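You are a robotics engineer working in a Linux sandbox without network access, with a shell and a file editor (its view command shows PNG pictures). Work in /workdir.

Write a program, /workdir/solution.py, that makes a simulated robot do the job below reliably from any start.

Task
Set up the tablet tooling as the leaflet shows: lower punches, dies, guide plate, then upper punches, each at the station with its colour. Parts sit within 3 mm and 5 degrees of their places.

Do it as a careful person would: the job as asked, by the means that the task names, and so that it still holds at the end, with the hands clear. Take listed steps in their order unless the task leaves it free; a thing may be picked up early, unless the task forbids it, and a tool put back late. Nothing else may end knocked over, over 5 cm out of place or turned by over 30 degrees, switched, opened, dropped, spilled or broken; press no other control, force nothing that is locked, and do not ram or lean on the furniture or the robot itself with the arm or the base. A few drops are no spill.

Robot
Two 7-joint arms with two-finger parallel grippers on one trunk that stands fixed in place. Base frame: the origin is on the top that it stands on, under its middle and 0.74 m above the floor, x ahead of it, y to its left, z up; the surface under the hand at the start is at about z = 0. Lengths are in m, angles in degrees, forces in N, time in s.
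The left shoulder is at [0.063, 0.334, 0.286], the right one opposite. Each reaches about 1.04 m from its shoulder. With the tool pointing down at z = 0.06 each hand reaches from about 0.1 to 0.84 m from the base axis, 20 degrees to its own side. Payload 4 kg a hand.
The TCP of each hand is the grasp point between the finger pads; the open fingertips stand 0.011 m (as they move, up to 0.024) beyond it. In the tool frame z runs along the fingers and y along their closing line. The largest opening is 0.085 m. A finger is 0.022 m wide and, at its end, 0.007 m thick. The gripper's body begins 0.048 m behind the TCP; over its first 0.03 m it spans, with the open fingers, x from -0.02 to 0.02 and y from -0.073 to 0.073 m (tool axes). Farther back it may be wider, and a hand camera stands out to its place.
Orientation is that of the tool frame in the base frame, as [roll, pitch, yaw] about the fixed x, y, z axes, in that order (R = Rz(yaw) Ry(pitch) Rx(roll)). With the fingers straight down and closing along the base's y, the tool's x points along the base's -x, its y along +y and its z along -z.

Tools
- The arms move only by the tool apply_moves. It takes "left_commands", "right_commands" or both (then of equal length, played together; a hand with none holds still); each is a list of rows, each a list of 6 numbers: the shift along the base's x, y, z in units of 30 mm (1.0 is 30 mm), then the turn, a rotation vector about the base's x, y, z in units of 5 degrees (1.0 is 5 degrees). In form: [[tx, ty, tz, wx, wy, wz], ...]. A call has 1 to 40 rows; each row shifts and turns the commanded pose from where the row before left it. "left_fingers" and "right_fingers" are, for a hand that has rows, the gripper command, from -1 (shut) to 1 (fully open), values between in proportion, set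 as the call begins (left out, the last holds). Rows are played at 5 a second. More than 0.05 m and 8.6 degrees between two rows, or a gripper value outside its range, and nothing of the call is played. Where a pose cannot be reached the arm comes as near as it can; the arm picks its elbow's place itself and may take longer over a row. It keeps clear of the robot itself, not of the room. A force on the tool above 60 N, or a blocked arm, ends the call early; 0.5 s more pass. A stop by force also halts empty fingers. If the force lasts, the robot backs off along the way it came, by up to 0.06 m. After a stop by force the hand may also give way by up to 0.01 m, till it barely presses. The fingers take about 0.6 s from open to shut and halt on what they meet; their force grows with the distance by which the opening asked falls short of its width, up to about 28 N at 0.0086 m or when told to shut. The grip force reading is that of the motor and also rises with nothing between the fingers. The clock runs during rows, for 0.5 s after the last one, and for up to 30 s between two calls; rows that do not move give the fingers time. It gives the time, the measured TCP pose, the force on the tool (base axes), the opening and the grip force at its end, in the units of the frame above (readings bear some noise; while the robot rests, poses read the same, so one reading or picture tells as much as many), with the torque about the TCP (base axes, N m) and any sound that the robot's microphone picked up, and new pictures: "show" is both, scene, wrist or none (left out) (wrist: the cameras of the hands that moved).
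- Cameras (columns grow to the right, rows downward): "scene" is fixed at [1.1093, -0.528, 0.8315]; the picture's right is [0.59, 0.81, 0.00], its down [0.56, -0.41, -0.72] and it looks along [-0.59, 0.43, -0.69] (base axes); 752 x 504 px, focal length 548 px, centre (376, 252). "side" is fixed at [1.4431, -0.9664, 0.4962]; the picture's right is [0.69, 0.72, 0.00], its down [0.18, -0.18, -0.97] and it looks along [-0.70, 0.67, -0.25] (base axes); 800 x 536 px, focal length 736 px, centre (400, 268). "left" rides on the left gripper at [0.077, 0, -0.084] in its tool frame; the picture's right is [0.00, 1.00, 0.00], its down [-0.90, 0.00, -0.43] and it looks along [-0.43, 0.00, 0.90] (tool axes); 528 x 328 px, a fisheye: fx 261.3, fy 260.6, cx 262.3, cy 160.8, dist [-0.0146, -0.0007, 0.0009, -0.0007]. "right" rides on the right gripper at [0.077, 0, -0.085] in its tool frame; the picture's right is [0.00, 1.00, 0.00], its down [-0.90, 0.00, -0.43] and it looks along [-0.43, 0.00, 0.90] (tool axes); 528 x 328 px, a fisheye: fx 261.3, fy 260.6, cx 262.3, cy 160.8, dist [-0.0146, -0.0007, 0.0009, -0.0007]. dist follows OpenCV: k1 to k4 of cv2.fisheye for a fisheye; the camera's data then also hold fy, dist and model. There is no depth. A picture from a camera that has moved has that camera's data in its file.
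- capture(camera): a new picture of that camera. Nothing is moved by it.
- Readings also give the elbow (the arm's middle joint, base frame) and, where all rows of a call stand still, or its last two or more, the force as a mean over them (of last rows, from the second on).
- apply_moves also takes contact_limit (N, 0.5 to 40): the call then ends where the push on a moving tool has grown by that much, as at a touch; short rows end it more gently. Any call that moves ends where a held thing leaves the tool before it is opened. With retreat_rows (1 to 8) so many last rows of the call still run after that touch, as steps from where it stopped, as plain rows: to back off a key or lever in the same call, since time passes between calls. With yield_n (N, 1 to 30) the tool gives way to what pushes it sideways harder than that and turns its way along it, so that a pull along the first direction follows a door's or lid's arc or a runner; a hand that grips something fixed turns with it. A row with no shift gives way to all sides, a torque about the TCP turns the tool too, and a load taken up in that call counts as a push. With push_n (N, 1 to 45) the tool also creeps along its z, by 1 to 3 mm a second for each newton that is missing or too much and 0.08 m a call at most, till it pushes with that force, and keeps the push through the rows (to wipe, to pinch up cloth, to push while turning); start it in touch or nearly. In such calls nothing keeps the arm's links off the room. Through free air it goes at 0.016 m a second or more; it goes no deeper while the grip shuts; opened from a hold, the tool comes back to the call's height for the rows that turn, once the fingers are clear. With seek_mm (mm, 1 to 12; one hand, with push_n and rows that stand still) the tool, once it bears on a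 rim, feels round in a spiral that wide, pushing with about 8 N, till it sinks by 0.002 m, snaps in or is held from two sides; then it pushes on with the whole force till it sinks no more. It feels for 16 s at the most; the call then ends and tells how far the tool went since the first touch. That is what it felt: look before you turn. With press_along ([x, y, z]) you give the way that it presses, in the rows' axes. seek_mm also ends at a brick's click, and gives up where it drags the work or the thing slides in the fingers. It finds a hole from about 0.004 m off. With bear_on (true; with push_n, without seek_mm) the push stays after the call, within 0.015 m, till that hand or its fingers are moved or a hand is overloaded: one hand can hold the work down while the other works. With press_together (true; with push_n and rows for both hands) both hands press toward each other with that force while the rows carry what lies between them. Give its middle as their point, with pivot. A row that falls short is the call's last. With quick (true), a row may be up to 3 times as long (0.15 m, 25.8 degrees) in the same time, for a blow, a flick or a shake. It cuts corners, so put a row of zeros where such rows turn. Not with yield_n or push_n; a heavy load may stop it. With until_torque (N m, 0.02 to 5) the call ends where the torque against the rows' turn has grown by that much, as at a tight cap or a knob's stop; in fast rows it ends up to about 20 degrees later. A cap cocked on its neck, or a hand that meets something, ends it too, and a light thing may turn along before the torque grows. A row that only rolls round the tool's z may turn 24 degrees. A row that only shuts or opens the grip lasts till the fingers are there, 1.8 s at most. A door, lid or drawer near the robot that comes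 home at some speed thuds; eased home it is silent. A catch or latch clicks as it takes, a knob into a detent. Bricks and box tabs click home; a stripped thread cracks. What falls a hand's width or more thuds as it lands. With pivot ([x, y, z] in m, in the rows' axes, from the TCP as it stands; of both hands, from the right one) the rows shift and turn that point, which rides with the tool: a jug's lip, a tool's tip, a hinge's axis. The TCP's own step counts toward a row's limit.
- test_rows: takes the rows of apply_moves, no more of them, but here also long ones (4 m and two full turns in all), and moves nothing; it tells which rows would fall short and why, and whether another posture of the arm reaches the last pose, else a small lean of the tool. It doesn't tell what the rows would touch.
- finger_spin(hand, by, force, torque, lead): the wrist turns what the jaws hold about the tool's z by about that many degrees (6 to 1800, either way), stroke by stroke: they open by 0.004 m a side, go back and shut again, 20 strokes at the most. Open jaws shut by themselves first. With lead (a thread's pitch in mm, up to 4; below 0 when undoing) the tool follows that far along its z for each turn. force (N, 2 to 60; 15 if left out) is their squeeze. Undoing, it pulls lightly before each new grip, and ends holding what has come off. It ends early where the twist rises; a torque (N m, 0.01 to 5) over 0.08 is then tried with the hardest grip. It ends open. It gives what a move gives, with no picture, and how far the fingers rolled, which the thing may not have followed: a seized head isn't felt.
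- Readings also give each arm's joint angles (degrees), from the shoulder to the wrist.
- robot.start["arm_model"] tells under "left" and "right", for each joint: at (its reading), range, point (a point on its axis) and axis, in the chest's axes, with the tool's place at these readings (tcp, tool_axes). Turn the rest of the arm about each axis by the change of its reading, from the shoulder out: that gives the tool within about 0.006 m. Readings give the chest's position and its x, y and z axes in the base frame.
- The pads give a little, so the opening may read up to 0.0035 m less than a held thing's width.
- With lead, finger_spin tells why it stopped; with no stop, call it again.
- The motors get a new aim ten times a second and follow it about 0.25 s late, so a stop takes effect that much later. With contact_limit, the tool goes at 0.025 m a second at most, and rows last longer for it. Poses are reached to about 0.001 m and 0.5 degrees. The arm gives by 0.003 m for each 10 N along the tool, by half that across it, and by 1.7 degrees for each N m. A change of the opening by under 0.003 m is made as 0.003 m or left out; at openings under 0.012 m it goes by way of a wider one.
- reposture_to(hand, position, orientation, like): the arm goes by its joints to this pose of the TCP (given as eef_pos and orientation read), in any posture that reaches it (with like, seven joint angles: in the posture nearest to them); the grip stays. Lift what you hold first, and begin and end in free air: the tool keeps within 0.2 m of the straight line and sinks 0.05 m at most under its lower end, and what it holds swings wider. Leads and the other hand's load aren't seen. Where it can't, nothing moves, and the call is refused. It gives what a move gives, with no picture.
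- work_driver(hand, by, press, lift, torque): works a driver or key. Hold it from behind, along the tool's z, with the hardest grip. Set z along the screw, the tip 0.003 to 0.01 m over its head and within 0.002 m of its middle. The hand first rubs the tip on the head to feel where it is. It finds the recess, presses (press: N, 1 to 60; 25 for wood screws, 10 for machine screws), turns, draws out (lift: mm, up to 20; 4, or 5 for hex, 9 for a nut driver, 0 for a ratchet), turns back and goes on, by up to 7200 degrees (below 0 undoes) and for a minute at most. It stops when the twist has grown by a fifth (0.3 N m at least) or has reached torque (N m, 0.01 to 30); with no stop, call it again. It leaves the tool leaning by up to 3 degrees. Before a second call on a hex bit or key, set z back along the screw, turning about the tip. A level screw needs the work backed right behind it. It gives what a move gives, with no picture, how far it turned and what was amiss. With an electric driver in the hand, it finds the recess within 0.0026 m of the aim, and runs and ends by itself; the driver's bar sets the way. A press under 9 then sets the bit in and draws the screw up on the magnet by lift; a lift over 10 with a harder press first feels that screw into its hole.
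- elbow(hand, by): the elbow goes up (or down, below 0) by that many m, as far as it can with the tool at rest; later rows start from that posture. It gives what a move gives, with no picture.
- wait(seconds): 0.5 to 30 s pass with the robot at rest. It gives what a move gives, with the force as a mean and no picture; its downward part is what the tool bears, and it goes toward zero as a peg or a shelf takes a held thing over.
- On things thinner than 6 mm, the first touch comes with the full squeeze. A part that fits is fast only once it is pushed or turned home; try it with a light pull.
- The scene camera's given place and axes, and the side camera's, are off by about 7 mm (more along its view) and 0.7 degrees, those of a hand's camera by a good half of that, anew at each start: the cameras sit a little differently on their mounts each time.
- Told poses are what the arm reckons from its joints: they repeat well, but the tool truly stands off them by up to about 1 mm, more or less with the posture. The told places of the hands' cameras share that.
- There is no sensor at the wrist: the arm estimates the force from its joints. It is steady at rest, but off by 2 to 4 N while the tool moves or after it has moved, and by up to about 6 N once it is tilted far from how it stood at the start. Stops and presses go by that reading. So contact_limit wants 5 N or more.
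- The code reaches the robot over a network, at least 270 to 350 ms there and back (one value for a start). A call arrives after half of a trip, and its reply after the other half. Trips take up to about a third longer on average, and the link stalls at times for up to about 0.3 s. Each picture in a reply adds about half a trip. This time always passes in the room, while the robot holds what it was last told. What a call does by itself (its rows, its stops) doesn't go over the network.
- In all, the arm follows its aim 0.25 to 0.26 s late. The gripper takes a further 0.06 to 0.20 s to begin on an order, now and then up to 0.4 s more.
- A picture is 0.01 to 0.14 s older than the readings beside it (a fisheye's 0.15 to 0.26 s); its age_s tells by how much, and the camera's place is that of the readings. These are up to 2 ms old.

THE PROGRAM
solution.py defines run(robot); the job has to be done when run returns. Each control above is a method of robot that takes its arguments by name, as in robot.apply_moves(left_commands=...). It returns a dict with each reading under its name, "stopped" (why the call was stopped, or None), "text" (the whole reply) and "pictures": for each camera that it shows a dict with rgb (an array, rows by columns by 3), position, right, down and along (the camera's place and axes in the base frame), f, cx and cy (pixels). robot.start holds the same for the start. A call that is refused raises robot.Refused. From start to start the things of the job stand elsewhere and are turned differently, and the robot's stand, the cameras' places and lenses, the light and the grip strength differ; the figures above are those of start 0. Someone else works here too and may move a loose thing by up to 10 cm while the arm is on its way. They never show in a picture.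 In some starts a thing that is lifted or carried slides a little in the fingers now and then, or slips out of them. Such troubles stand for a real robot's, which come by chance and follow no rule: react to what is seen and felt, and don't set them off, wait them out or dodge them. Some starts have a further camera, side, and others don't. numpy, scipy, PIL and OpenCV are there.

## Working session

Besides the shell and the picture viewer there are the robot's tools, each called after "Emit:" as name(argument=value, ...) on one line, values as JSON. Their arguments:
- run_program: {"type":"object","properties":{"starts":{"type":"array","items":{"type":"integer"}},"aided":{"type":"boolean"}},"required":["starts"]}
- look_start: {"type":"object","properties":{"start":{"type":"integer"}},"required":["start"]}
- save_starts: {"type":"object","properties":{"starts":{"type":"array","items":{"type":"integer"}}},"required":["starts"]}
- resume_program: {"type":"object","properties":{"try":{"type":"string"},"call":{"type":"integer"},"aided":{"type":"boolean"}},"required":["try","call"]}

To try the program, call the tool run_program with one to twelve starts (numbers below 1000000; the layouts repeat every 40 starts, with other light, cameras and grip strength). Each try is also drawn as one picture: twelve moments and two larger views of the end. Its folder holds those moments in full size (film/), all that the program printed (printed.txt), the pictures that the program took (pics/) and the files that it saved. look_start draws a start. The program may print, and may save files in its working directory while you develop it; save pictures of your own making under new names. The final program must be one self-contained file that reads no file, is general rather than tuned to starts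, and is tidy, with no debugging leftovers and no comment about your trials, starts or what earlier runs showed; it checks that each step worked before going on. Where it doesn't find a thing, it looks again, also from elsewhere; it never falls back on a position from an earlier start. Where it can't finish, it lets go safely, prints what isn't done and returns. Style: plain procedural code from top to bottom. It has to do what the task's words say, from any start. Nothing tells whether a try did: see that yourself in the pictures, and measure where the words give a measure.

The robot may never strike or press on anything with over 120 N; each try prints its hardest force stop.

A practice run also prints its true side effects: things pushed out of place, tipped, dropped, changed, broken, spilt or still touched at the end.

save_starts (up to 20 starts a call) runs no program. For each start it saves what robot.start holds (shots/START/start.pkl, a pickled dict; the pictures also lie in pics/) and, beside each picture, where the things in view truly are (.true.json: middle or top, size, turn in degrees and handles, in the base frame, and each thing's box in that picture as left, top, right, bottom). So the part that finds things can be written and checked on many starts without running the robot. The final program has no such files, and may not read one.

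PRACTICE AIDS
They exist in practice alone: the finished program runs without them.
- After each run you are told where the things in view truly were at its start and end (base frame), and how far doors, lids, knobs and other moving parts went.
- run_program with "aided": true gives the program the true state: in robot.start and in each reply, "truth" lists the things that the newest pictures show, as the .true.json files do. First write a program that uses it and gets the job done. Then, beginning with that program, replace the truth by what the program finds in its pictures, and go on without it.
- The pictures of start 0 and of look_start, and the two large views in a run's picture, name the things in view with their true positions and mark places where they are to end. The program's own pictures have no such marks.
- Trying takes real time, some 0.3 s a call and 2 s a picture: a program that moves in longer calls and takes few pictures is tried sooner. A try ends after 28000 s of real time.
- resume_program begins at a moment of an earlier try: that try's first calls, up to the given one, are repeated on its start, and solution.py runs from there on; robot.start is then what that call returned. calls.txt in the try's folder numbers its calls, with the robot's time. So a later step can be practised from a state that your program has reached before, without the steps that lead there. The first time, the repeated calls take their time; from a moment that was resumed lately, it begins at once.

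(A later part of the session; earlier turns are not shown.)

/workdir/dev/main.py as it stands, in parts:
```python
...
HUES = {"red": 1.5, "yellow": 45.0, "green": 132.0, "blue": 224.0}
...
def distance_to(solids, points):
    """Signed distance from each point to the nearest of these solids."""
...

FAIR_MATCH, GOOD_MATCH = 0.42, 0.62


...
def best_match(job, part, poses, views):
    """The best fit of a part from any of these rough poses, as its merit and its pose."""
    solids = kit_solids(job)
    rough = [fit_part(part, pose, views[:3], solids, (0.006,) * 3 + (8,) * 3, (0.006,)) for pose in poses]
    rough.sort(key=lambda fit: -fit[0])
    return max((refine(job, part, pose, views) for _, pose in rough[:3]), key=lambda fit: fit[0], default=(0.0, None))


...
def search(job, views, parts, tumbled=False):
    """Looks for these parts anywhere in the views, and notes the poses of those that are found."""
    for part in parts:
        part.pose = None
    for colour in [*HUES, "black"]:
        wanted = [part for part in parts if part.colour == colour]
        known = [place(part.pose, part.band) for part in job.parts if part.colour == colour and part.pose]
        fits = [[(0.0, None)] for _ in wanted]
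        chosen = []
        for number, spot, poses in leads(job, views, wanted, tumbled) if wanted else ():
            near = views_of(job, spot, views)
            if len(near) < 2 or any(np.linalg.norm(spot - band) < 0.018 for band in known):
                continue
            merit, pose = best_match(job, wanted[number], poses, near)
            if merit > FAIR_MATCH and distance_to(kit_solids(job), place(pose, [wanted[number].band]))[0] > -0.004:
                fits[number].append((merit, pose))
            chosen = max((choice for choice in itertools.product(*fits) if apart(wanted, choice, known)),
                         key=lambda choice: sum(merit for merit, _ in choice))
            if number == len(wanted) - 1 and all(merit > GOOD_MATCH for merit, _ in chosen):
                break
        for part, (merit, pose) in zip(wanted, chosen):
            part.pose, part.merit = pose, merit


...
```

```bash
cd /workdir && cat src/d_plan.py
```

```text
# ----------------------------------------------------------------------------- planning

SPINS = np.arange(0, 360, 5)
RELEASE_ROOM = 0.008


def make_grip(lean, width, height, bite, cost):
    """A way to hold a part: the tool leans from its axis about the closing line, and the fingertips
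    reach by bite beyond the axis at this height. Its hold is the tool's pose in the part's frame."""
    rotation = turn("y", lean) @ TOOL_DOWN
    position = height * UP + (bite - fingertip(width)) * rotation[:, 2]
    return SimpleNamespace(width=width, cost=cost, hold=(position, rotation))


def top_grips(part):
    """Grips on a part's upper end, with which it can be seated. The shallow one can draw a die from a wrong station."""
    width, depth = {"lower punch": (2 * part.bulk[-1, 0], 0.015), "die": (0.03, 0.0095),
                    "guide plate": (0.032, 0.017), "upper punch": (0.025, 0.018)}[part.kind]
    grips = [make_grip(lean, width, part.length - depth + 0.00008 * abs(lean), 0.0, abs(lean) / 9)
             for lean in (0, 8, -8, 15, -15, 22, -22, 30, -30, 38, -38)]
    return grips + [make_grip(0, width, part.length - 0.006, 0.0, 6.0)] if part.kind == "die" else grips


def side_grips(part, to_pass):
    """Grips across a punch or die. To pass it on, they have to leave its top free. A thin tip gives a poor hold."""
    heights = {"lower punch": (0.018, 0.026, 0.01) if to_pass else (0.028, 0.038, 0.01, 0.063),
               "die": (0.009, 0.004) if to_pass else (0.011,),
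               "upper punch": (0.047, 0.038, 0.056, 0.03) if to_pass else (0.062, 0.072, 0.03, 0.091, 0.098, 0.008)}
    leans = (0, 14, -14, -28) if to_pass else (0, 14, -14, -28, 28, 52)
    grips = []
    for height, lean, bite in itertools.product(heights[part.kind], leans, (0.007, 0.004, 0.002)):
        width = 2 * max(radius for radius, foot, top in part.bulk if foot - 0.011 < height < top + 0.011)
        cost = 55 * abs(height - heights[part.kind][0]) + abs(lean) / 10 + 300 * (0.007 - bite) + 4 * (width < 0.018)
        grips += [make_grip(side * (90 + lean), width, height, bite - 0.00015 * abs(lean), cost) for side in (-1, 1)]
    return [grip for grip in grips if not to_pass or place(grip.hold, CAMERA_IN_TOOL)[2] < part.length + 0.065]


def hold_poses(pose, hold, spins):
    """Tool poses that have this hold on a part at this pose, turned about its axis."""
    turned = pose[1] @ turn("z", spins)
    return pose[0] + turned @ hold[0], turned @ hold[1]


def way_out(rotations):
    """The most upward direction in which the fingers slide off what lies between them."""
    closing = rotations[..., 1]
    return unit(UP - closing[..., 2:] * closing)


def rate(job, hand, poses, width, opening, solids, rise):
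    """What it costs to grip or let go at each of these tool poses and rise from there; infinite where impossible."""
    positions, rotations = poses
    joints, margins = inverse(job.arms[hand], np.stack([positions, positions + rise * UP,
                                                        positions + rise * way_out(rotations)]), rotations)
    margin = margins.min(0) - 99 * (abs(joints - joints[0]).max((0, 2)) > 60)
    margin = np.minimum(margin, 500 * link_gap(job.arms[hand], joints[0], leaflet_room(job)))
    able = margin > 0
    costs = np.full(len(positions), np.inf)
    if able.any():
        (points, room), shut = hand_points(opening), skin(finger_boxes(width), 0.006)
        points, room = np.vstack([points, shut]), np.r_[room, np.zeros(len(shut))]
        able[able] = clearance(ground_solids(job), positions[able], rotations[able], points[room < 0.005]) > 0.0012
        gaps = clearance(solids, positions[able], rotations[able], points, room)
        costs[able] = (np.where(gaps > 0.001, (0.008 - gaps).clip(0) ** 2 * 1.2e5, np.inf)
                       + (12 - margin[able]).clip(0) / 5 + abs(joints[0, able, 4:]).max(1) / 200)
    return costs


def seat_of(job, hand, part):
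    """Where this arm reckons a part's place on the head to be."""
    stations = job.stations[hand]
    toward = stations["red"] - stations["middle"]
    return (stations.get(part.colour, stations["middle"]) * [1, 1, 0] + SEAT_HEIGHT[part.kind] * UP,
            turn("z", bearing_of(toward)))


def hover_height(part):
    """How far above its seat a part is brought before it is lowered."""
    return (0.205 if part.kind == "upper punch" else POST_TOP + 0.016) - SEAT_HEIGHT[part.kind]


def rate_seat(job, hand, part, hold, width, spins):
    """Rates seating a part with this hold. Gives the costs and how far above its seat it has to be let go."""
    seat = seat_of(job, hand, part)
    drop = max(0.0, HEAD_TOP + 0.002 - place(compose(seat, hold), skin(finger_boxes(width), 1))[:, 2].min())
    solids = [solid for solid in standing_solids(job, part) if abs(solid[0][2] + solid[2][2] - HEAD_TOP) > 1e-6]
    poses = hold_poses(raised(seat, drop), hold, spins)
    return rate(job, hand, poses, width, width + RELEASE_ROOM, solids, hover_height(part) - drop), drop


def choose_grasp(job, hand, part, pose, grips, solids, to_seat=False, limit=np.inf, across=None):
    """The cheapest grasp on a part at this pose that costs less than the limit, or None. With to_seat it must
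    also serve to seat the part; across is the closing line of a hand that holds it already."""
    best = None
    for grip in sorted(grips, key=lambda grip: grip.cost):
        if grip.cost + 0.8 > limit:
            break
        poses = hold_poses(pose, grip.hold, SPINS)
        extra = grip.cost + (3 * abs(poses[1][..., 1] @ across) if across is not None else 0.0)
        extra = extra + np.where(poses[1][:, 2, 2] < -0.74, 16 * poses[1][:, 2, 1] ** 2, np.inf)
        if to_seat and np.isfinite(extra).any():
            onward = rate_seat(job, hand, part, grip.hold, grip.width, SPINS)[0]
            extra += np.tile(onward.reshape(4, -1).min(0), 4) if part.kind == "guide plate" else onward.min()
        for room, dearer in ((0.022, 0.0), (0.014, 0.6), (0.008, 2.0), (0.005, 4.0)):
            useful = np.flatnonzero(extra + dearer < limit - 0.3)
            if not len(useful):
                break
            costs = rate(job, hand, (poses[0][useful], poses[1][useful]), grip.width, grip.width + room,
                         solids, 0.12 if across is None else 0.035) + extra[useful] + dearer
            if costs.min() < limit:
                limit, spun = costs.min(), turn("z", SPINS[useful[np.argmin(costs)]])
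                best = SimpleNamespace(cost=limit, hand=hand, width=grip.width, opening=grip.width + room,
                                       hold=compose((np.zeros(3), spun), grip.hold))
    return best


def choose_stroke(job, hand, part, solids, end, way, length):
    """The cheapest straight stroke of the shut fingers against this end of a lying part: its cost and its two poses."""
    rotations = np.array([turn("z", bearing_of(way) + yaw) @ turn("y", lean) @ TOOL_DOWN
                          for yaw in range(0, 360, 90) for lean in (0, 12, -12)])
    start, stop = -0.028 * way, (length - 0.012) * way
    best = np.inf, None
    for aside, height in itertools.product((0, 0.005, -0.005), (0.005, 0.009)):
        tips = place(part.pose, end * part.length * UP) * [1, 1, 0] + aside * np.cross(UP, way)
        tools = tips + (floor_at(job, middle_of(part)) + height) * UP - fingertip(0.0) * rotations[..., 2]
        costs = np.max([rate(job, hand, (tools + along, rotations), 0.0, 0.0, solids + own, 0.12)
                        for along, own in ((start, part_solids(part, part.pose)), (stop / 2, []), (stop, []))], axis=0)
        costs += 100 * (abs(aside) + height) + 10 * (1 + rotations[:, 2, 2])
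        k = np.argmin(costs)
        if costs[k] < best[0]:
            best = costs[k], [(tools[k] + along, rotations[k]) for along in (start, stop)]
    return best


def choose_push(job, hand, part, solids):
    """A stroke that pushes a lying part lengthwise to where it can be gripped, or None."""
    axis, points = unit(part.pose[1][:, 2] * [1, 1, 0]), place(part.pose, part_points(part))
    best, limit = None, np.inf
    for length, end, veer in itertools.product((0.05, 0.08, 0.11, 0.14), (0, 1), (0, 18, -18)):
        way = turn("z", veer) @ axis * (1 - 2 * end)
        swept = distance_to(solids, points + np.linspace(0, length, 8)[:, None, None] * way).min()
        cost = 15 * length + abs(veer) / 6 + (1 - end)
        if swept < min(0.0, distance_to(solids, points).min()) - 0.002 or cost + 2 > limit:
            continue
        for share in (0.75, 1.0):
            there = part.pose[0] + share * length * way, part.pose[1]
            grasps = [choose_grasp(job, side, part, there, side_grips(part, True)[:2], solids) for side in HANDS]
            cost += min([5.0] + [grasp.cost for grasp in grasps if grasp])
        if cost + 1 < limit:
            effort, stroke = choose_stroke(job, hand, part, solids, end, way, length)
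            if cost + effort < limit:
                limit = cost + effort
                best = SimpleNamespace(cost=limit / 5, hand=hand, stroke=stroke)
    return best


def choose_handover(job, giver, part, hold, width):
    """Tool poses at which the giver can hold a part upright in the air for the other hand to take, the best first."""
    taker, solids = other_hand(giver), standing_solids(job, part)
    grips = [grip for grip in top_grips(part) if rate_seat(job, taker, part, grip.hold, grip.width, SPINS)[0].min() < 9]
    inward = unit(np.array([0.6, -job.arms[giver].mirror, 0.0]))
    options = []
    for x, y, z in itertools.product((0.38, 0.45, 0.52, 0.59), np.arange(-0.16, 0.17, 0.08), (0.17, 0.22, 0.27)):
        spot = np.array([x, y, z])
        if not grips or distance_to(solids, spot[None])[0] < 0.04 or np.linalg.norm((spot - job.kit[0])[:2]) < 0.13:
            continue
        poses = hold_poses((spot, np.eye(3)), hold, SPINS[::2])
        facing = poses[1][..., 2] @ inward
        poses = poses[0][facing > 0.6], poses[1][facing > 0.6]
        costs = rate(job, giver, poses, width, FULL_OPENING, solids, 0.02) + 3 * (1 - facing[facing > 0.6])
        costs += 8 * (z + abs(y) + abs(x - job.kit[0][0]) / 2)
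        options += sorted(zip(costs, *poses), key=lambda option: option[0])[:2]
    for cost, *tool in sorted(options, key=lambda option: option[0])[:30]:
        if np.isfinite(cost) and clearance(solids, tool[0][None], tool[1][None], *hand_points(FULL_OPENING))[0] > 0.02:
            if choose_grasp(job, taker, part, compose(tool, invert(hold)), grips,
                            solids + hand_solids(tool, width + 0.024), True, 9, tool[1][:, 1]):
                yield tuple(tool)


def plan_for(job, part):
    """What to do with a part where it is: seat it, pass it on, or only shift or push it to a better place."""
    solids, best = standing_solids(job, part), None
    by_top = tilt_of(part.pose) < 20 or part.kind == "guide plate"
    nearer = nearer_hand(job, middle_of(part))
    for (purpose, trouble), hand in itertools.product((("seat", 0), ("pass", 10), ("shift", 15), ("push", 18)),
                                                      (nearer, other_hand(nearer))):
        trouble += 2 * part.failures.count((purpose, hand))
        limit = best.cost - trouble if best else np.inf
        if limit < 1 or by_top and purpose in ("pass", "push"):
            continue
        if purpose == "push":
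            plan = choose_push(job, hand, part, solids)
        else:
            grips = top_grips(part) if by_top or purpose == "seat" else side_grips(part, purpose == "pass")
            plan = choose_grasp(job, hand, part, part.pose, grips, solids, purpose == "seat", limit)
        if not plan or plan.cost >= limit:
            continue
        if purpose != "pass" or any(choose_handover(job, hand, part, plan.hold, plan.width)):
            best, plan.purpose, plan.cost = plan, purpose, trouble + plan.cost
    return best


def choose_rest(job, part, hand, upright):
    """The tool pose at which a held part stands or lies on a free patch of the board, or None."""
    solids, hold, width = standing_solids(job, part), invert(job.in_hand[hand]), job.grip_width[hand]
    spots = place(job.kit, [(x, y, BOARD_TOP) for x in np.arange(-0.06, 0.11, 0.02)
                            for y in np.arange(-0.32, 0.33, 0.02)])
    free = distance_to(solids, spots + 0.012 * UP).clip(0, 0.07)
    between, best = np.array([0.55, 0.0, 0.0]), (np.inf, None)
    for k in np.argsort(0.08 * np.linalg.norm(spots - between, axis=1) - free)[:12]:
        rotation = np.eye(3)
        if not upright:
            rotation = turn("y", 90) @ max(turn("z", SPINS), key=lambda spun: (spun @ hold[1])[0, 2])
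        origin = -rotation @ (part.length / 2 * UP) * [1, 1, 0]
        origin[2] = -(part_points(part) @ rotation.T)[:, 2].min()
        poses = hold_poses((spots[k], np.eye(3)), compose((origin, rotation), hold), SPINS)
        costs = rate(job, hand, (poses[0] + 0.002 * UP, poses[1]), width, width + 0.02, solids, 0.12)
        costs += 100 * (0.035 - clearance(solids, *poses, place(job.in_hand[hand], part_points(part)))).clip(0)
        if costs.min() < best[0] - 0.3:
            best = costs.min(), (poses[0][np.argmin(costs)], poses[1][np.argmin(costs)])
    return best[1]
```

```bash
cd /workdir && cat src/e_act.py src/z_run.py; cat dev/build.py
```

```text
# ------------------------------------------------------------------------------ actions

TOUCH = 8.0
NUDGES = np.vstack([np.zeros(3), 0.0013 * around([0, 180, 90, 270]), 0.0026 * around(np.arange(30, 360, 60))])


def go(job, hand, pose):
    if not travel(job, hand, pose):
        raise Mishap("no clear way for the arm")


def backed(pose, distance):
    """A tool pose drawn back from what lies between the fingers."""
    return pose[0] + distance * way_out(pose[1]), pose[1]


def note_pose(job, part, pose):
    """Notes a part's newly measured pose, also relative to any hand that holds it."""
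    part.pose = pose
    for hand in HANDS:
        if job.held[hand] is part:
            job.in_hand[hand] = compose(invert(tool_pose(job, hand)), pose)


def find_again(job, parts, near):
    """Searches for lost parts: round this point, on the head, over the whole board, then over the table beyond it."""
    for part in parts:
        part.pose = None
    rounds = [[near * [1, 1, 0] + 0.05 * around(bearing) for bearing in (0, 120, 240)]] if near is not None else []
    rounds += [place(job.kit, [POST_TOP * UP] * 4),
               place(job.kit, [(x, y, 0.0) for y in np.arange(-0.39, 0.4, 0.13) for x in (-0.05, 0.13)]),
               place(job.kit, [(x, y, 0.0) for y in (-0.55, -0.43, 0.43, 0.55) for x in (-0.2, -0.04, 0.12)]
                     + [(0.22, y, 0.0) for y in np.arange(-0.3, 0.31, 0.15)])]
    views = []
    for targets in rounds:
        for hand in HANDS:
            for target in targets:
                if nearer_hand(job, target) == hand:
                    park(job, other_hand(hand))
                    views += look(job, hand, target, 0.28, slant=24, unlike=views[-2:])
        parts = [part for part in parts if not part.pose] + gone_parts(job, views)
        trace_note("search for %s" % [other.name for other in parts], parts[0], 0, job.kit)
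        search(job, views, parts, tumbled=True)
        if all(part.pose for part in parts):
            return


def locate(job, hand, part):
    """Measures a loose part from close by and checks that its neighbours are still there. Gives the views."""
    park(job, other_hand(hand))
    views = []
    for count in (1, 2, 3):
        views += look(job, hand, middle_of(part), 0.19, slant=32, unlike=views)
        if not views:
            raise Mishap("no view of it")
        merit, pose = refine(job, part, part.pose, views)
        if merit < 0.1 or merit > FAIR_MATCH and (count > 1 or tilt_of(part.pose) < 1):
            break
    trace_note("locate %d" % len(views), part, merit, pose)
    if merit < 0.33:
        raise Mishap("it is not where it was seen")
    part.pose = pose
    if gone := gone_parts(job, views):
        trace_note("neighbours lost %s" % [other.name for other in gone], part, 0, pose)
        find_again(job, gone, middle_of(part))
        if not (park(job, other_hand(hand)) and part.pose):
            raise Mishap("things round it have moved")
    return views


def approach(job, part, plan, views):
    """Brings the open fingers round a part, with a last look on the way."""
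    hand, tool = plan.hand, compose(part.pose, plan.hold)
    set_fingers(job, hand, plan.opening)
    way, tips = way_out(tool[1]), place(tool, fingertip(plan.opening) * UP)
    low = ((place(part.pose, part_points(part)) - tips) @ way).max() + 0.016
    go(job, hand, backed(tool, max(low + 0.012, (LOOSE_TOP + 0.022 - tips[2]) / way[2])))
    if not slide(job, hand, backed(tool, low)):
        raise Mishap("the hand was stopped above it")
    last = [photograph(job, hand)]
    _, pose = refine(job, part, part.pose, last + views)
    shift = np.linalg.norm(place(pose, part.band) - place(part.pose, part.band))
    trace_note("last look %.2f/%.2f" % merit_of([trace(part, pose, last[0], surroundings(job, part), 0.002)]), part, _, pose)
    if shift > 0.005 or not is_there(part, pose, last, surroundings(job, part)):
        raise Mishap("it has moved")
    note_pose(job, part, pose)
    tool = compose(pose, plan.hold)
    depth = -clearance(ground_solids(job), tool[0][None], tool[1][None], skin(finger_boxes(plan.width), 0.006))[0]
    tool = raised(tool, max(0.0, depth + 0.001))
    if not (slide(job, hand, backed(tool, low)) and slide(job, hand, tool, contact_limit=TOUCH)):
        if np.linalg.norm(tool_pose(job, hand)[0] - tool[0]) > 0.003:
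            raise Mishap("the fingers met something on the way down")


def grip(job, part, plan):
    """Shuts the fingers on a part and notes how it lies between them."""
    hand = plan.hand
    width = set_fingers(job, hand, 0.0)
    trace_note("grip %.1f of %.1f" % (width * 1000, plan.width * 1000), part, 0, part.pose)
    if not -0.0045 < width - plan.width < 0.0025:
        raise Mishap("the fingers did not shut on it")
    position, rotation = compose(invert(tool_pose(job, hand)), part.pose)
    squared = Rotation.align_vectors([rotation[:, 2] * [1, 0, 1]], [rotation[:, 2]])[0].as_matrix() @ rotation
    pinch = place(plan.hold, fingertip(plan.width) * UP) * UP
    job.in_hand[hand] = place((position, rotation), pinch) * [1, 0, 1] - squared @ pinch, squared
    job.held[hand], job.grip_width[hand] = part, width


def take(job, part, plan, views):
    """Grips a part and lifts it clear of everything round it."""
    approach(job, part, plan, views)
    grip(job, part, plan)
    hand, lowest = plan.hand, place(part.pose, part_points(part))[:, 2].min()
    clear = SEAT_HEIGHT[part.kind] + hover_height(part) if is_on_head(job, part) else LOOSE_TOP
    if not (slide(job, hand, raised(job.commanded[hand], 0.015), 0.04)
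            and slide(job, hand, raised(job.commanded[hand], max(0.02, clear - lowest)))):
        raise Mishap("it could not be lifted")


def push(job, plan):
    """Pushes a part along with the shut fingers."""
    hand, (start, end) = plan.hand, plan.stroke
    set_fingers(job, hand, 0.0)
    go(job, hand, raised(start, LOOSE_TOP + 0.01))
    if not (slide(job, hand, raised(start, 0.05)) and slide(job, hand, start, contact_limit=TOUCH)):
        raise Mishap("the fingers met something on the way down")
    slide(job, hand, end, contact_limit=TOUCH + 4)
    slide(job, hand, (job.commanded[hand][0] + 0.006 * unit(start[0] - end[0]), end[1]))
    slide(job, hand, raised(job.commanded[hand], LOOSE_TOP + 0.01))


def let_go(job, hand, room):
    """Opens the fingers by this much more than what they hold."""
    job.held[hand] = None
    set_fingers(job, hand, job.grip_width[hand] + 0.0015 + room)


def pass_over(job, part, giver):
    """Turns a part upright in the air and has the other hand take it by its top."""
    taker = other_hand(giver)
    for _ in range(2):
        offers = choose_handover(job, giver, part, invert(job.in_hand[giver]), job.grip_width[giver])
        if not any(travel(job, giver, tool) for tool in itertools.islice(offers, 4)):
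            raise Mishap("no place to pass it on")
        if check_hold(job, giver) or tilt_of(part.pose) < 8:
            break
    views = []
    for _ in range(2):
        views += look(job, taker, place(part.pose, (part.length - 0.02) * UP), 0.18, slant=45, unlike=views)
    _, pose = refine(job, part, part.pose, views)
    trace_note("offered", part, _, pose)
    if not views or not is_there(part, pose, views, surroundings(job, part)):
        raise Mishap("it is not seen in the other hand")
    note_pose(job, part, pose)
    offer = tool_pose(job, giver)
    solids = standing_solids(job, part) + hand_solids(offer, job.grip_width[giver] + 0.024)
    plan = choose_grasp(job, taker, part, pose, top_grips(part), solids, True, across=offer[1][:, 1])
    if not plan:
        raise Mishap("the other hand cannot take it")
    approach(job, part, plan, views)
    grip(job, part, plan)
    let_go(job, giver, 0.022)
    offer = job.commanded[giver]
    if not (slide(job, giver, (offer[0] - 0.06 * offer[1][:, 2], offer[1])) and park(job, giver)):
        raise Mishap("the first hand could not draw back")


def set_down(job, part, hand):
    """Puts a held part on a free patch of the board or, failing that, on whatever lies below it."""
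    tool = choose_rest(job, part, hand, upright=job.in_hand[hand][1][2, 2] < -0.7)
    if not (tool and travel(job, hand, raised(tool, LOOSE_TOP + 0.01))):
        tool = raised(job.commanded[hand], -place(part.pose, part_points(part))[:, 2].min())
    slide(job, hand, raised(tool, -0.003), contact_limit=TOUCH)
    trace_note("set down", part, 0, part.pose)
    let_go(job, hand, 0.02)
    slide(job, hand, backed(job.commanded[hand], 0.12))


def check_hold(job, hand):
    """Sees how far a part has slid down between the fingers. If it has turned too, measures it anew with both
    cameras. Tells whether it was unturned."""
    part, tool, helper = job.held[hand], tool_pose(job, hand), other_hand(hand)
    views, solids = [photograph(job, hand)], surroundings(job, part)
    closing, upward = tool[1][:, 1], way_out(tool[1])
    frame = np.column_stack([np.cross(closing, upward), closing, upward])
    pinch = place(tool, (fingertip(job.grip_width[hand]) - 0.008) * UP)

    def best_fit(angles, doubt):
        swings = [spin(np.radians(angle) * closing) for angle in angles]
        starts = [(pinch + swing @ (part.pose[0] - pinch) - sunk * upward, swing @ part.pose[1])
                  for swing in swings for sunk in (0.0, 0.006, 0.012)]
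        fits = [fit_part(part, start, views, solids, doubt, frame=frame) for start in starts]
        return max(fits, key=lambda fit: fit[0])

    unturned, sunken = best_fit([0], (0.00003, 0.0005, 0.003, 0.02, 0.02, 0.02))
    turned = (0, -10, 10, -22, 22, -36, 36), (0.002, 0.0003, 0.003, 0.3, 3, 2)
    merit, pose = best_fit(*turned)
    sunken = part.pose[0] + upward * ((sunken[0] - part.pose[0]) @ upward), part.pose[1]
    trace_note("in hand kept %.2f" % unturned, part, merit, sunken)
    if unturned > max(0.4, merit - 0.12):
        note_pose(job, part, sunken)
        return True
    side = closing * np.sign(closing @ (job.arms[helper].shoulder - tool[0]))
    views += look(job, helper, middle_of(part), 0.22, bearing_of(side), 62)
    merit, pose = best_fit(*turned)
    park(job, helper)
    trace_note("SLID %d views" % len(views), part, merit, pose)
    if not is_there(part, pose, views, solids):
        raise Mishap("it does not sit right in the fingers")
    note_pose(job, part, pose)
    return False


def seating_pose(job, hand, part):
    """The tool pose at which to let a held part go, and how far above its seat it is then."""
    hold = invert(job.in_hand[hand])
    spins = SPINS[SPINS % 90 == 0] if part.kind == "guide plate" else SPINS
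    costs, drop = rate_seat(job, hand, part, hold, job.grip_width[hand] + 0.001, spins)
    poses = hold_poses(raised(seat_of(job, hand, part), drop), hold, spins)
    costs += (Rotation.from_matrix(poses[1] @ tool_pose(job, hand)[1].T).magnitude()
              * (3 if np.linalg.norm((poses[0][0] - tool_pose(job, hand)[0])[:2]) < 0.03 else 0.1))
    if not np.isfinite(costs.min()):
        raise Mishap("it cannot be seated as it is held")
    return (poses[0][np.argmin(costs)], poses[1][np.argmin(costs)]), drop


def seat(job, part, hand):
    """Carries a held part over its place, lowers it in, lets go and feels whether it is home."""
    tool, drop = seating_pose(job, hand, part)
    go(job, hand, raised(tool, hover_height(part) - drop))
    check_hold(job, hand)
    tool, drop = seating_pose(job, hand, part)
    mouth = {"lower punch": HEAD_TOP + 0.004, "die": HEAD_TOP + 0.004, "guide plate": POST_TOP,
             "upper punch": 0.143}[part.kind] + 0.006 - SEAT_HEIGHT[part.kind] - drop
    hover = raised(tool, hover_height(part) - drop)
    if not (slide(job, hand, hover) and slide(job, hand, raised(tool, mouth), contact_limit=TOUCH + 4)):
        slide(job, hand, hover)
        raise Mishap("the way down to its place was blocked")
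    aim = raised(tool, 0.0 if drop else -0.003)
    short = 0.0
    for nudge in NUDGES:
        if nudge.any():
            slide(job, hand, raised((tool[0] + nudge, tool[1]), short + 0.005), 0.04)
        slide(job, hand, (aim[0] + nudge, aim[1]), contact_limit=TOUCH + 2)
        short = tool_pose(job, hand)[0][2] - tool[0][2]
        trace_note("lowered, short %.1f drop %.1f F %s" % (short * 1000, drop * 1000, job.reading[hand + "_ft_force"]), part, 0, part.pose)
        if short < 0.0045:
            break
    else:
        slide(job, hand, hover)
        raise Mishap("it does not go in")
    let_go(job, hand, RELEASE_ROOM)
    if not feel_home(job, part, hand):
        raise Mishap("it is not home")


def feel_home(job, part, hand):
    """Touches the top of a part that has left the fingers at its place. Tells whether it is at the seated height."""
    home = seat_of(job, hand, part)
    rotation, top = job.commanded[hand][1], place(home, part.length * UP)
    lean = np.arccos(min(1.0, -rotation[2, 2]))
    edge = min(part.bulk[-1, 0] - 0.001, 0.011 * np.cos(lean)) * np.tan(lean)
    touch = top + edge * UP - fingertip(0.0) * rotation[:, 2], rotation
    clear = place(part.pose, part.length * UP)[2] - top[2] + 0.012
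    slide(job, hand, raised(job.commanded[hand], touch[0][2] + clear - job.commanded[hand][0][2]))
    set_fingers(job, hand, 0.0)
    slide(job, hand, raised(touch, clear))
    met = not slide(job, hand, raised(touch, -0.009), contact_limit=TOUCH)
    proud = tool_pose(job, hand)[0][2] - touch[0][2]
    part.pose = raised(home, max(proud, 0.0))
    trace_note("felt %s %.1f" % (met, proud * 1000), part, 0, part.pose)
    slide(job, hand, raised(touch, max(hover_height(part) / 2, 0.05, proud + 0.02)))
    part.seated = met and abs(proud) < 0.003
    if part.seated:
        part.pose = home
    return part.seated


def clear_hands(job):
    """Draws empty hands back from whatever they are near, and puts down what the others hold."""
    for hand in HANDS:
        if not job.held[hand]:
            pose = job.commanded[hand] = tool_pose(job, hand)
            if job.reading[hand + "_width"] < 0.04:
                set_fingers(job, hand, job.reading[hand + "_width"] + 0.012)
            if job.held[other_hand(hand)]:
                slide(job, hand, (pose[0] - 0.06 * pose[1][:, 2], pose[1]))
                park(job, hand)
            elif pose[0][2] < 0.2:
                slide(job, hand, backed(pose, min(0.12, 0.22 - pose[0][2])))
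    for hand in HANDS:
        if job.held[hand]:
            set_down(job, job.held[hand], hand)


def recover(job, part, mishap):
    """Gets both hands empty and clear after a mishap, and finds the part anew unless it has dropped into its place."""
    if isinstance(mishap, Slip):
        home = seat_of(job, mishap.hand, part)
        if np.linalg.norm((part.pose[0] - home[0])[:2]) < 0.004 and feel_home(job, part, mishap.hand):
            return
    try:
        clear_hands(job)
    except Slip as slip:
        return recover(job, part, slip)
    find_again(job, [part], middle_of(part) if part.pose else None)


def install(job, part, plan):
    """One attempt to bring a part from where it is to its seat, or at least to a better place."""
    views = locate(job, plan.hand, part)
    hand, plan = plan.hand, plan_for(job, part)
    if not plan:
        raise Mishap("there is no room to grip it")
    if plan.hand != hand:
        views = locate(job, plan.hand, part)
    trace_note("plan %s %s %.1f" % (plan.purpose, plan.hand, plan.cost), part, 0, part.pose)
    if plan.purpose == "push":
        push(job, plan)
        return find_again(job, [part], plan.stroke[1][0])
    take(job, part, plan, views)
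    if plan.purpose == "shift":
        set_down(job, part, plan.hand)
        find_again(job, [part], middle_of(part))
    elif plan.purpose == "pass":
        pass_over(job, part, plan.hand)
        seat(job, part, other_hand(plan.hand))
    else:
        seat(job, part, plan.hand)


def trace_note(*what):
    pass


# ------------------------------------------------------------------------------ the job

ATTEMPTS = 7


def new_job(robot):
    """All that is known of the robot, the kit and the parts as the work goes on."""
    job = SimpleNamespace(robot=robot, reading=robot.start, kit=None, stations={},
                          parts=[make_part(kind, colour) for kind in SEAT_HEIGHT
                                 for colour in (["black"] if kind == "guide plate" else HUES)],
                          arms={hand: read_arm(robot.start, hand) for hand in HANDS},
                          mount={hand: (np.zeros(3), np.eye(3)) for hand in HANDS},
                          held=dict.fromkeys(HANDS), in_hand={}, grip_width={})
    job.commanded = {hand: tool_pose(job, hand) for hand in HANDS}
    return job


def do_step(job, kind):
    """Seats all parts of one kind: any that has fallen on the head first, otherwise the easiest."""
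    while waiting := [part for part in job.parts if part.kind == kind and not part.seated]:
        waiting = [part for part in waiting if part.pose and is_on_head(job, part)] or waiting
        plans = [(plan_for(job, part), part) for part in waiting if part.pose and part.attempts < ATTEMPTS]
        plans = [(plan, part) for plan, part in plans if plan]
        if not plans:
            if min(part.attempts for part in waiting) >= ATTEMPTS:
                raise Unfinished(f"the {waiting[0].name} could not be seated")
            for part in waiting:
                part.attempts += 3
            find_again(job, waiting, None)
            continue
        plan, part = min(plans, key=lambda pair: pair[0].cost + 3 * pair[1].attempts)
        part.attempts += 1
        try:
            install(job, part, plan)
        except (Mishap, job.robot.Refused) as mishap:
            print(f"{part.name}: {mishap}")
            part.failures.append((plan.purpose, plan.hand))
            recover(job, part, mishap)


def run(robot):
    job = new_job(robot)
    try:
        search(job, find_head(job), job.parts)
        if missing := [part for part in job.parts if not part.pose]:
            find_again(job, missing, None)
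        for kind in SEAT_HEIGHT:
            do_step(job, kind)
    except (Unfinished, robot.Refused) as reason:
        print(f"Stopped: {reason}.")
        with contextlib.suppress(Slip, robot.Refused):
            clear_hands(job)
    for hand in HANDS:
        park(job, hand)
    undone = [part.name for part in job.parts if not part.seated]
    print("Not done: " + ", ".join(undone) if undone else "The tooling is set up.")
import glob,sys,re
s=''.join(open(f).read() for f in sorted(glob.glob('/workdir/src/*.py')))
open('/workdir/dev/main.py','w').write(s)
final=re.sub(r'(?m)^ *trace_note\(.*\n','',s.replace('def trace_note(*what):\n    pass\n\n\n','').replace('part.pose, part.merit = pose, merit','part.pose = pose').replace('for part, (merit, pose) in zip(wanted, chosen)','for part, (_, pose) in zip(wanted, chosen)')).rstrip('\n')+'\n'
assert 'trace_note' not in final
open('/workdir/dev/final.py','w').write(final)
for a in sys.argv[1:]:
    if a.startswith('exp='): s+='\n\n'+open('/workdir/dev/exp_%s.py'%a[4:]).read()
if 'dev' in sys.argv: s+=open('/workdir/dev/wrap.py').read()
else: s=final
if 'only' not in sys.argv: open('/workdir/solution.py','w').write(s)
```

```bash
cd /workdir && cat dev/t_again.py; ls dev/searches | head -80; cat dev/exp_wrong.py
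```

```text
"""reruns collected searches with the current program"""
import os; os.environ['OMP_NUM_THREADS']=os.environ['OPENBLAS_NUM_THREADS']='1'
import sys,glob,pickle,time,importlib,numpy as np; sys.path.insert(0,'/workdir/dev')
np.set_printoptions(precision=1,suppress=True,linewidth=170)
M=importlib.import_module(sys.argv[1])
for f in sorted(glob.glob('/workdir/dev/searches/*.pkl')):
    if len(sys.argv)>2 and not any(a in f for a in sys.argv[2:]): continue
    for job,views,names,truth,n in pickle.load(open(f,'rb')):
        parts=[p for p in job.parts if p.name in names]; t=time.process_time()
        M.search(job,views,parts,True)
        for p in parts:
            tr=truth.get(p.name)
            print(os.path.basename(f)[:-4],n,len(views),p.name,'NONE' if not p.pose else 'm=%.2f tilt %.0f err %s'%(p.merit,M.tilt_of(p.pose),(M.middle_of(p)-tr['centre'])*1e3),'true',np.array(tr['centre'])*1e3,tr['tilt'],'cpu %.1f'%(time.process_time()-t),flush=True)
012_start23.pkl
012_start34.pkl
012_start9.pkl
014_start121.pkl
014_start124.pkl
014_start135.pkl
014_start137.pkl
014_start139.pkl
014_start150.pkl
014_start153.pkl
014_start156.pkl
014_start157.pkl
016_start200.pkl
016_start207.pkl
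017_start240.pkl
017_start244.pkl
_seat=seat
_done={}
_rng=np.random.default_rng()
def seat(job,part,hand):
    others=[p.colour for p in job.parts if p.kind==part.kind and not p.seated and p is not part and (p.kind,p.colour) not in _done]
    if part.kind not in ('die','upper punch') or _done.get(part.kind,0)>=2 or not others or part.attempts>1: return _seat(job,part,hand)
    _done[part.kind]=_done.get(part.kind,0)+1
    wrong=str(_rng.choice(others)); _done[part.kind,wrong]=1; st=job.stations[hand]; old=st[part.colour]
    class Fake: pass
    real=seat_of
    globals()['seat_of']=lambda j,h,p: (j.stations[h][wrong]*[1,1,0]+SEAT_HEIGHT[p.kind]*UP,real(j,h,p)[1])
    try:
        tool,drop=seating_pose(job,hand,part)
        go(job,hand,raised(tool,hover_height(part)-drop))
        off=np.r_[_rng.normal(size=2)*0.0015,0]
        slide(job,hand,raised((tool[0]+off,tool[1]),(0.024 if part.kind=='die' else 0.05)-drop),contact_limit=8)
    finally: globals()['seat_of']=real
    let_go(job,hand,0.008)
    slide(job,hand,raised(job.commanded[hand],0.05))
    print('TESTDROP',part.name,'into',wrong)
    raise Slip(hand)
```

```bash
cd /workdir && python3 dev/build.py only && (timeout 560 python3 dev/t_again.py main 016 017 > /tmp/ta1.txt &  timeout 560 python3 dev/t_again.py main 012 014 > /tmp/ta2.txt; wait); cat /tmp/ta1.txt /tmp/ta2.txt
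```

```text
016_start200 181 3 green die m=0.69 tilt 18 err [ 0.2 -1.  -0.6] true [541.   4.  94.] 18 cpu 1.2
016_start200 208 3 red die m=0.77 tilt 6 err [-0.3 -1.  -0.1] true [484. -56. 102.] 9 cpu 0.9
016_start200 356 3 yellow upper punch NONE true [488.   2. 139.] 1 cpu 2.0
016_start200 391 17 yellow upper punch m=0.77 tilt 1 err [ 0.2 -0.4 -0.9] true [488.   2. 139.] 1 cpu 7.2
016_start207 163 3 green die m=0.46 tilt 11 err [-39.8 -36.4  -1.4] true [488.  67.  86.] 0 cpu 0.1
016_start207 194 17 green die m=0.79 tilt 2 err [-1.   0.1  0.2] true [488.  67.  86.] 0 cpu 0.2
016_start207 209 3 red die m=0.85 tilt 0 err [-0.1  0.8 -0. ] true [ 662. -123.   20.] 0 cpu 0.9
016_start207 229 3 blue die m=0.81 tilt 0 err [ 0.   1.1 -0. ] true [ 660. -207.   20.] 0 cpu 0.8
016_start207 265 3 blue die m=0.83 tilt 0 err [ 0.   0.8 -0.1] true [ 660. -207.   20.] 0 cpu 0.8
016_start207 318 3 yellow die m=0.78 tilt 9 err [-0.6  0.3 -0. ] true [488.  -5. 102.] 8 cpu 2.7
016_start207 418 3 green upper punch NONE true [488.  67. 143.] 1 cpu 0.0
016_start207 453 17 green upper punch m=0.68 tilt 1 err [-0.5 -0.4 -0. ] true [488.  67. 143.] 1 cpu 0.1
016_start207 479 3 blue upper punch NONE true [525.  29. 145.] 0 cpu 0.0
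016_start207 513 17 blue upper punch NONE true [525.  29. 145.] 0 cpu 9.2
017_start240 181 3 green die NONE true [489. -53. 102.] 4 cpu 2.4
017_start240 189 7 green die m=0.74 tilt 4 err [ 0.7  0.1 -0.5] true [489. -53. 102.] 4 cpu 4.7
017_start240 216 3 yellow die NONE true [542. -53.  94.] 15 cpu 2.8
017_start240 224 7 yellow die m=0.77 tilt 14 err [ 0.4  0.  -1. ] true [542. -53.  94.] 15 cpu 1.9
017_start240 369 3 yellow upper punch NONE true [488.   1. 138.] 0 cpu 5.9
017_start240 377 7 yellow upper punch m=0.74 tilt 0 err [-0.3  0.6  0.1] true [488.   1. 138.] 0 cpu 2.3
017_start240 403 3 blue upper punch NONE true [542. -52. 145.] 3 cpu 0.0
017_start240 411 7 blue upper punch m=0.75 tilt 3 err [ 1.   0.4 -0.6] true [542. -52. 145.] 3 cpu 0.5
017_start244 164 3 red die m=0.78 tilt 30 err [0.7 0.5 0.2] true [597.  53. 100.] 30 cpu 2.3
017_start244 193 3 blue die m=0.81 tilt 19 err [ 0.6 -0.   0.1] true [539.  51.  94.] 19 cpu 0.2
017_start244 344 3 blue upper punch NONE true [591.  -2. 145.] 0 cpu 2.7
017_start244 353 7 blue upper punch m=0.75 tilt 0 err [ 0.7 -0.3 -0. ] true [591.  -2. 145.] 0 cpu 0.7
017_start244 385 21 red upper punch m=0.69 tilt 93 err [2.1 0.1 0. ] true [592. 439.  13.] 90 cpu 4.0
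017_start244 385 21 blue upper punch m=0.71 tilt 1 err [ 0.2 -0.6 -0. ] true [591.  -2. 145.] 0 cpu 4.0
017_start244 412 3 yellow upper punch NONE true [537.  -1. 138.] 0 cpu 0.1
017_start244 421 7 yellow upper punch m=0.70 tilt 0 err [ 1.1 -0.2  0.4] true [537.  -1. 138.] 0 cpu 2.2
012_start23 360 3 guide plate NONE true [614. 117.  65.] 54 cpu 0.4
012_start23 392 17 guide plate m=0.44 tilt 53 err [-1.3 -0.3  0.3] true [614. 117.  65.] 54 cpu 17.2
012_start23 428 34 guide plate m=0.67 tilt 53 err [-0.6 -0.4 -0.1] true [614. 117.  65.] 54 cpu 6.6
012_start34 412 3 guide plate NONE true [609.  67.  66.] 56 cpu 2.7
012_start34 442 17 guide plate m=0.74 tilt 57 err [ 0.2 -0.9 -0.2] true [609.  67.  66.] 56 cpu 5.0
012_start34 478 34 guide plate m=0.65 tilt 56 err [ 0.  -1.4 -1. ] true [609.  67.  66.] 56 cpu 6.3
012_start9 406 3 guide plate NONE true [571. 260.  36.] 148 cpu 0.4
012_start9 438 17 guide plate m=0.61 tilt 32 err [11.5 -1.7 19.6] true [571. 260.  36.] 148 cpu 13.6
012_start9 459 3 guide plate NONE true [571. 260.  36.] 148 cpu 0.4
014_start121 150 3 red die m=0.78 tilt 0 err [ 0.3  0.3 -0.3] true [521. -61.  20.] 0 cpu 0.8
014_start121 194 3 green die m=0.77 tilt 0 err [ 1.3  0.3 -0.2] true [457. -33.  20.] 0 cpu 0.6
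014_start121 290 3 guide plate m=0.76 tilt 0 err [ 0.3  0.9 -0.2] true [652. 343.  28.] 0 cpu 0.4
014_start121 402 3 red upper punch m=0.67 tilt 88 err [ 1.   0.7 -0.8] true [452. 558.  11.] 87 cpu 0.6
014_start121 424 3 red upper punch m=0.74 tilt 87 err [ 0.9  1.2 -0.9] true [500. 595.  11.] 87 cpu 0.9
014_start124 305 3 red upper punch m=0.64 tilt 93 err [-0.6 -3.2  2.1] true [591. 439.  13.] 90 cpu 0.6
014_start135 63 3 blue lower punch NONE true [ 634. -236.   60.] 0 cpu 2.0
014_start135 150 3 blue lower punch m=0.72 tilt 0 err [-0.5  0.1 -1.9] true [ 634. -236.   60.] 0 cpu 1.7
014_start135 191 3 yellow die m=0.71 tilt 0 err [ 0.3  1.7 -0.3] true [ 575. -403.   20.] 0 cpu 0.8
014_start137 87 3 blue lower punch m=0.71 tilt 13 err [-0.4 -0.6  0.3] true [ 639. -123.   49.] 13 cpu 0.6
014_start137 155 3 blue lower punch m=0.69 tilt 0 err [ 0.1 -0.5  0.1] true [ 645. -125.   44.] 0 cpu 0.5
014_start137 267 3 yellow die m=0.72 tilt 0 err [ 0.4 -0.2 -0. ] true [589. -35.  20.] 0 cpu 0.9
014_start137 289 3 yellow die m=0.71 tilt 0 err [ 0.8 -0.3  0. ] true [589. -35.  20.] 0 cpu 0.6
014_start139 192 3 green die m=0.85 tilt 0 err [0.1 1.  0.1] true [477. -99.  20.] 0 cpu 0.7
014_start150 153 3 yellow die m=0.73 tilt 0 err [67.  -0.5 -0.1] true [ 520. -363.   11.] 0 cpu 0.9
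014_start150 239 3 yellow die m=0.73 tilt 0 err [63.5 -2.2 -0.3] true [ 520. -363.   11.] 0 cpu 0.8
014_start150 373 3 red upper punch NONE true [426. 452.  20.] 87 cpu 0.0
014_start150 410 17 red upper punch m=0.72 tilt 86 err [ 0.7 -0.1 -0.7] true [426. 452.  20.] 87 cpu 1.9
014_start150 428 3 red upper punch m=0.72 tilt 87 err [ 0.8 -0.1 -0.2] true [507. 454.  19.] 87 cpu 0.5
014_start153 353 3 red upper punch m=0.65 tilt 89 err [1.5 1.4 0.4] true [452. 506.  10.] 87 cpu 0.5
014_start156 362 3 red upper punch m=0.78 tilt 80 err [-0.2  0.1 -0.6] true [488. 499.  13.] 79 cpu 0.8
014_start157 335 3 red upper punch m=0.79 tilt 86 err [ 0.3 -0.2 -1.6] true [477. 505.  11.] 87 cpu 0.6
```

```bash
cd /workdir && python3 - <<'E'
p='src/c_parts.py'; s=open(p).read()
old="""            merit, pose = best_match(job, wanted[number], poses, near)
            if merit > FAIR_MATCH and distance_to("""
new="""            merit, pose = best_match(job, wanted[number], poses, near)
            among_rings = colour in HUES and np.linalg.norm((spot - job.kit[0])[:2]) < 0.075
            least = MATCH_AMONG_RINGS if among_rings else FAIR_MATCH
            if merit > least and distance_to("""
assert old in s
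s=s.replace(old,new).replace("FAIR_MATCH, GOOD_MATCH = 0.42, 0.62","FAIR_MATCH, GOOD_MATCH = 0.42, 0.62\nMATCH_AMONG_RINGS = 0.55")
open(p,'w').write(s)
E
python3 dev/build.py only && timeout 500 python3 dev/t_again.py main 016_start207 && python3 dev/build.py dev exp=wrong && cp dev/main.py dev/main_018.py
```

```text
016_start207 163 3 green die NONE true [488.  67.  86.] 0 cpu 0.1
016_start207 194 17 green die m=0.79 tilt 2 err [-1.   0.1  0.2] true [488.  67.  86.] 0 cpu 0.2
016_start207 209 3 red die m=0.85 tilt 0 err [-0.1  0.8 -0. ] true [ 662. -123.   20.] 0 cpu 0.8
016_start207 229 3 blue die m=0.81 tilt 0 err [ 0.   1.1 -0. ] true [ 660. -207.   20.] 0 cpu 0.8
016_start207 265 3 blue die m=0.83 tilt 0 err [ 0.   0.8 -0.1] true [ 660. -207.   20.] 0 cpu 0.8
016_start207 318 3 yellow die m=0.78 tilt 9 err [-0.6  0.3 -0. ] true [488.  -5. 102.] 8 cpu 2.3
016_start207 418 3 green upper punch NONE true [488.  67. 143.] 1 cpu 0.0
016_start207 453 17 green upper punch m=0.68 tilt 1 err [-0.5 -0.4 -0. ] true [488.  67. 143.] 1 cpu 0.1
016_start207 479 3 blue upper punch NONE true [525.  29. 145.] 0 cpu 0.0
016_start207 513 17 blue upper punch NONE true [525.  29. 145.] 0 cpu 9.2
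```

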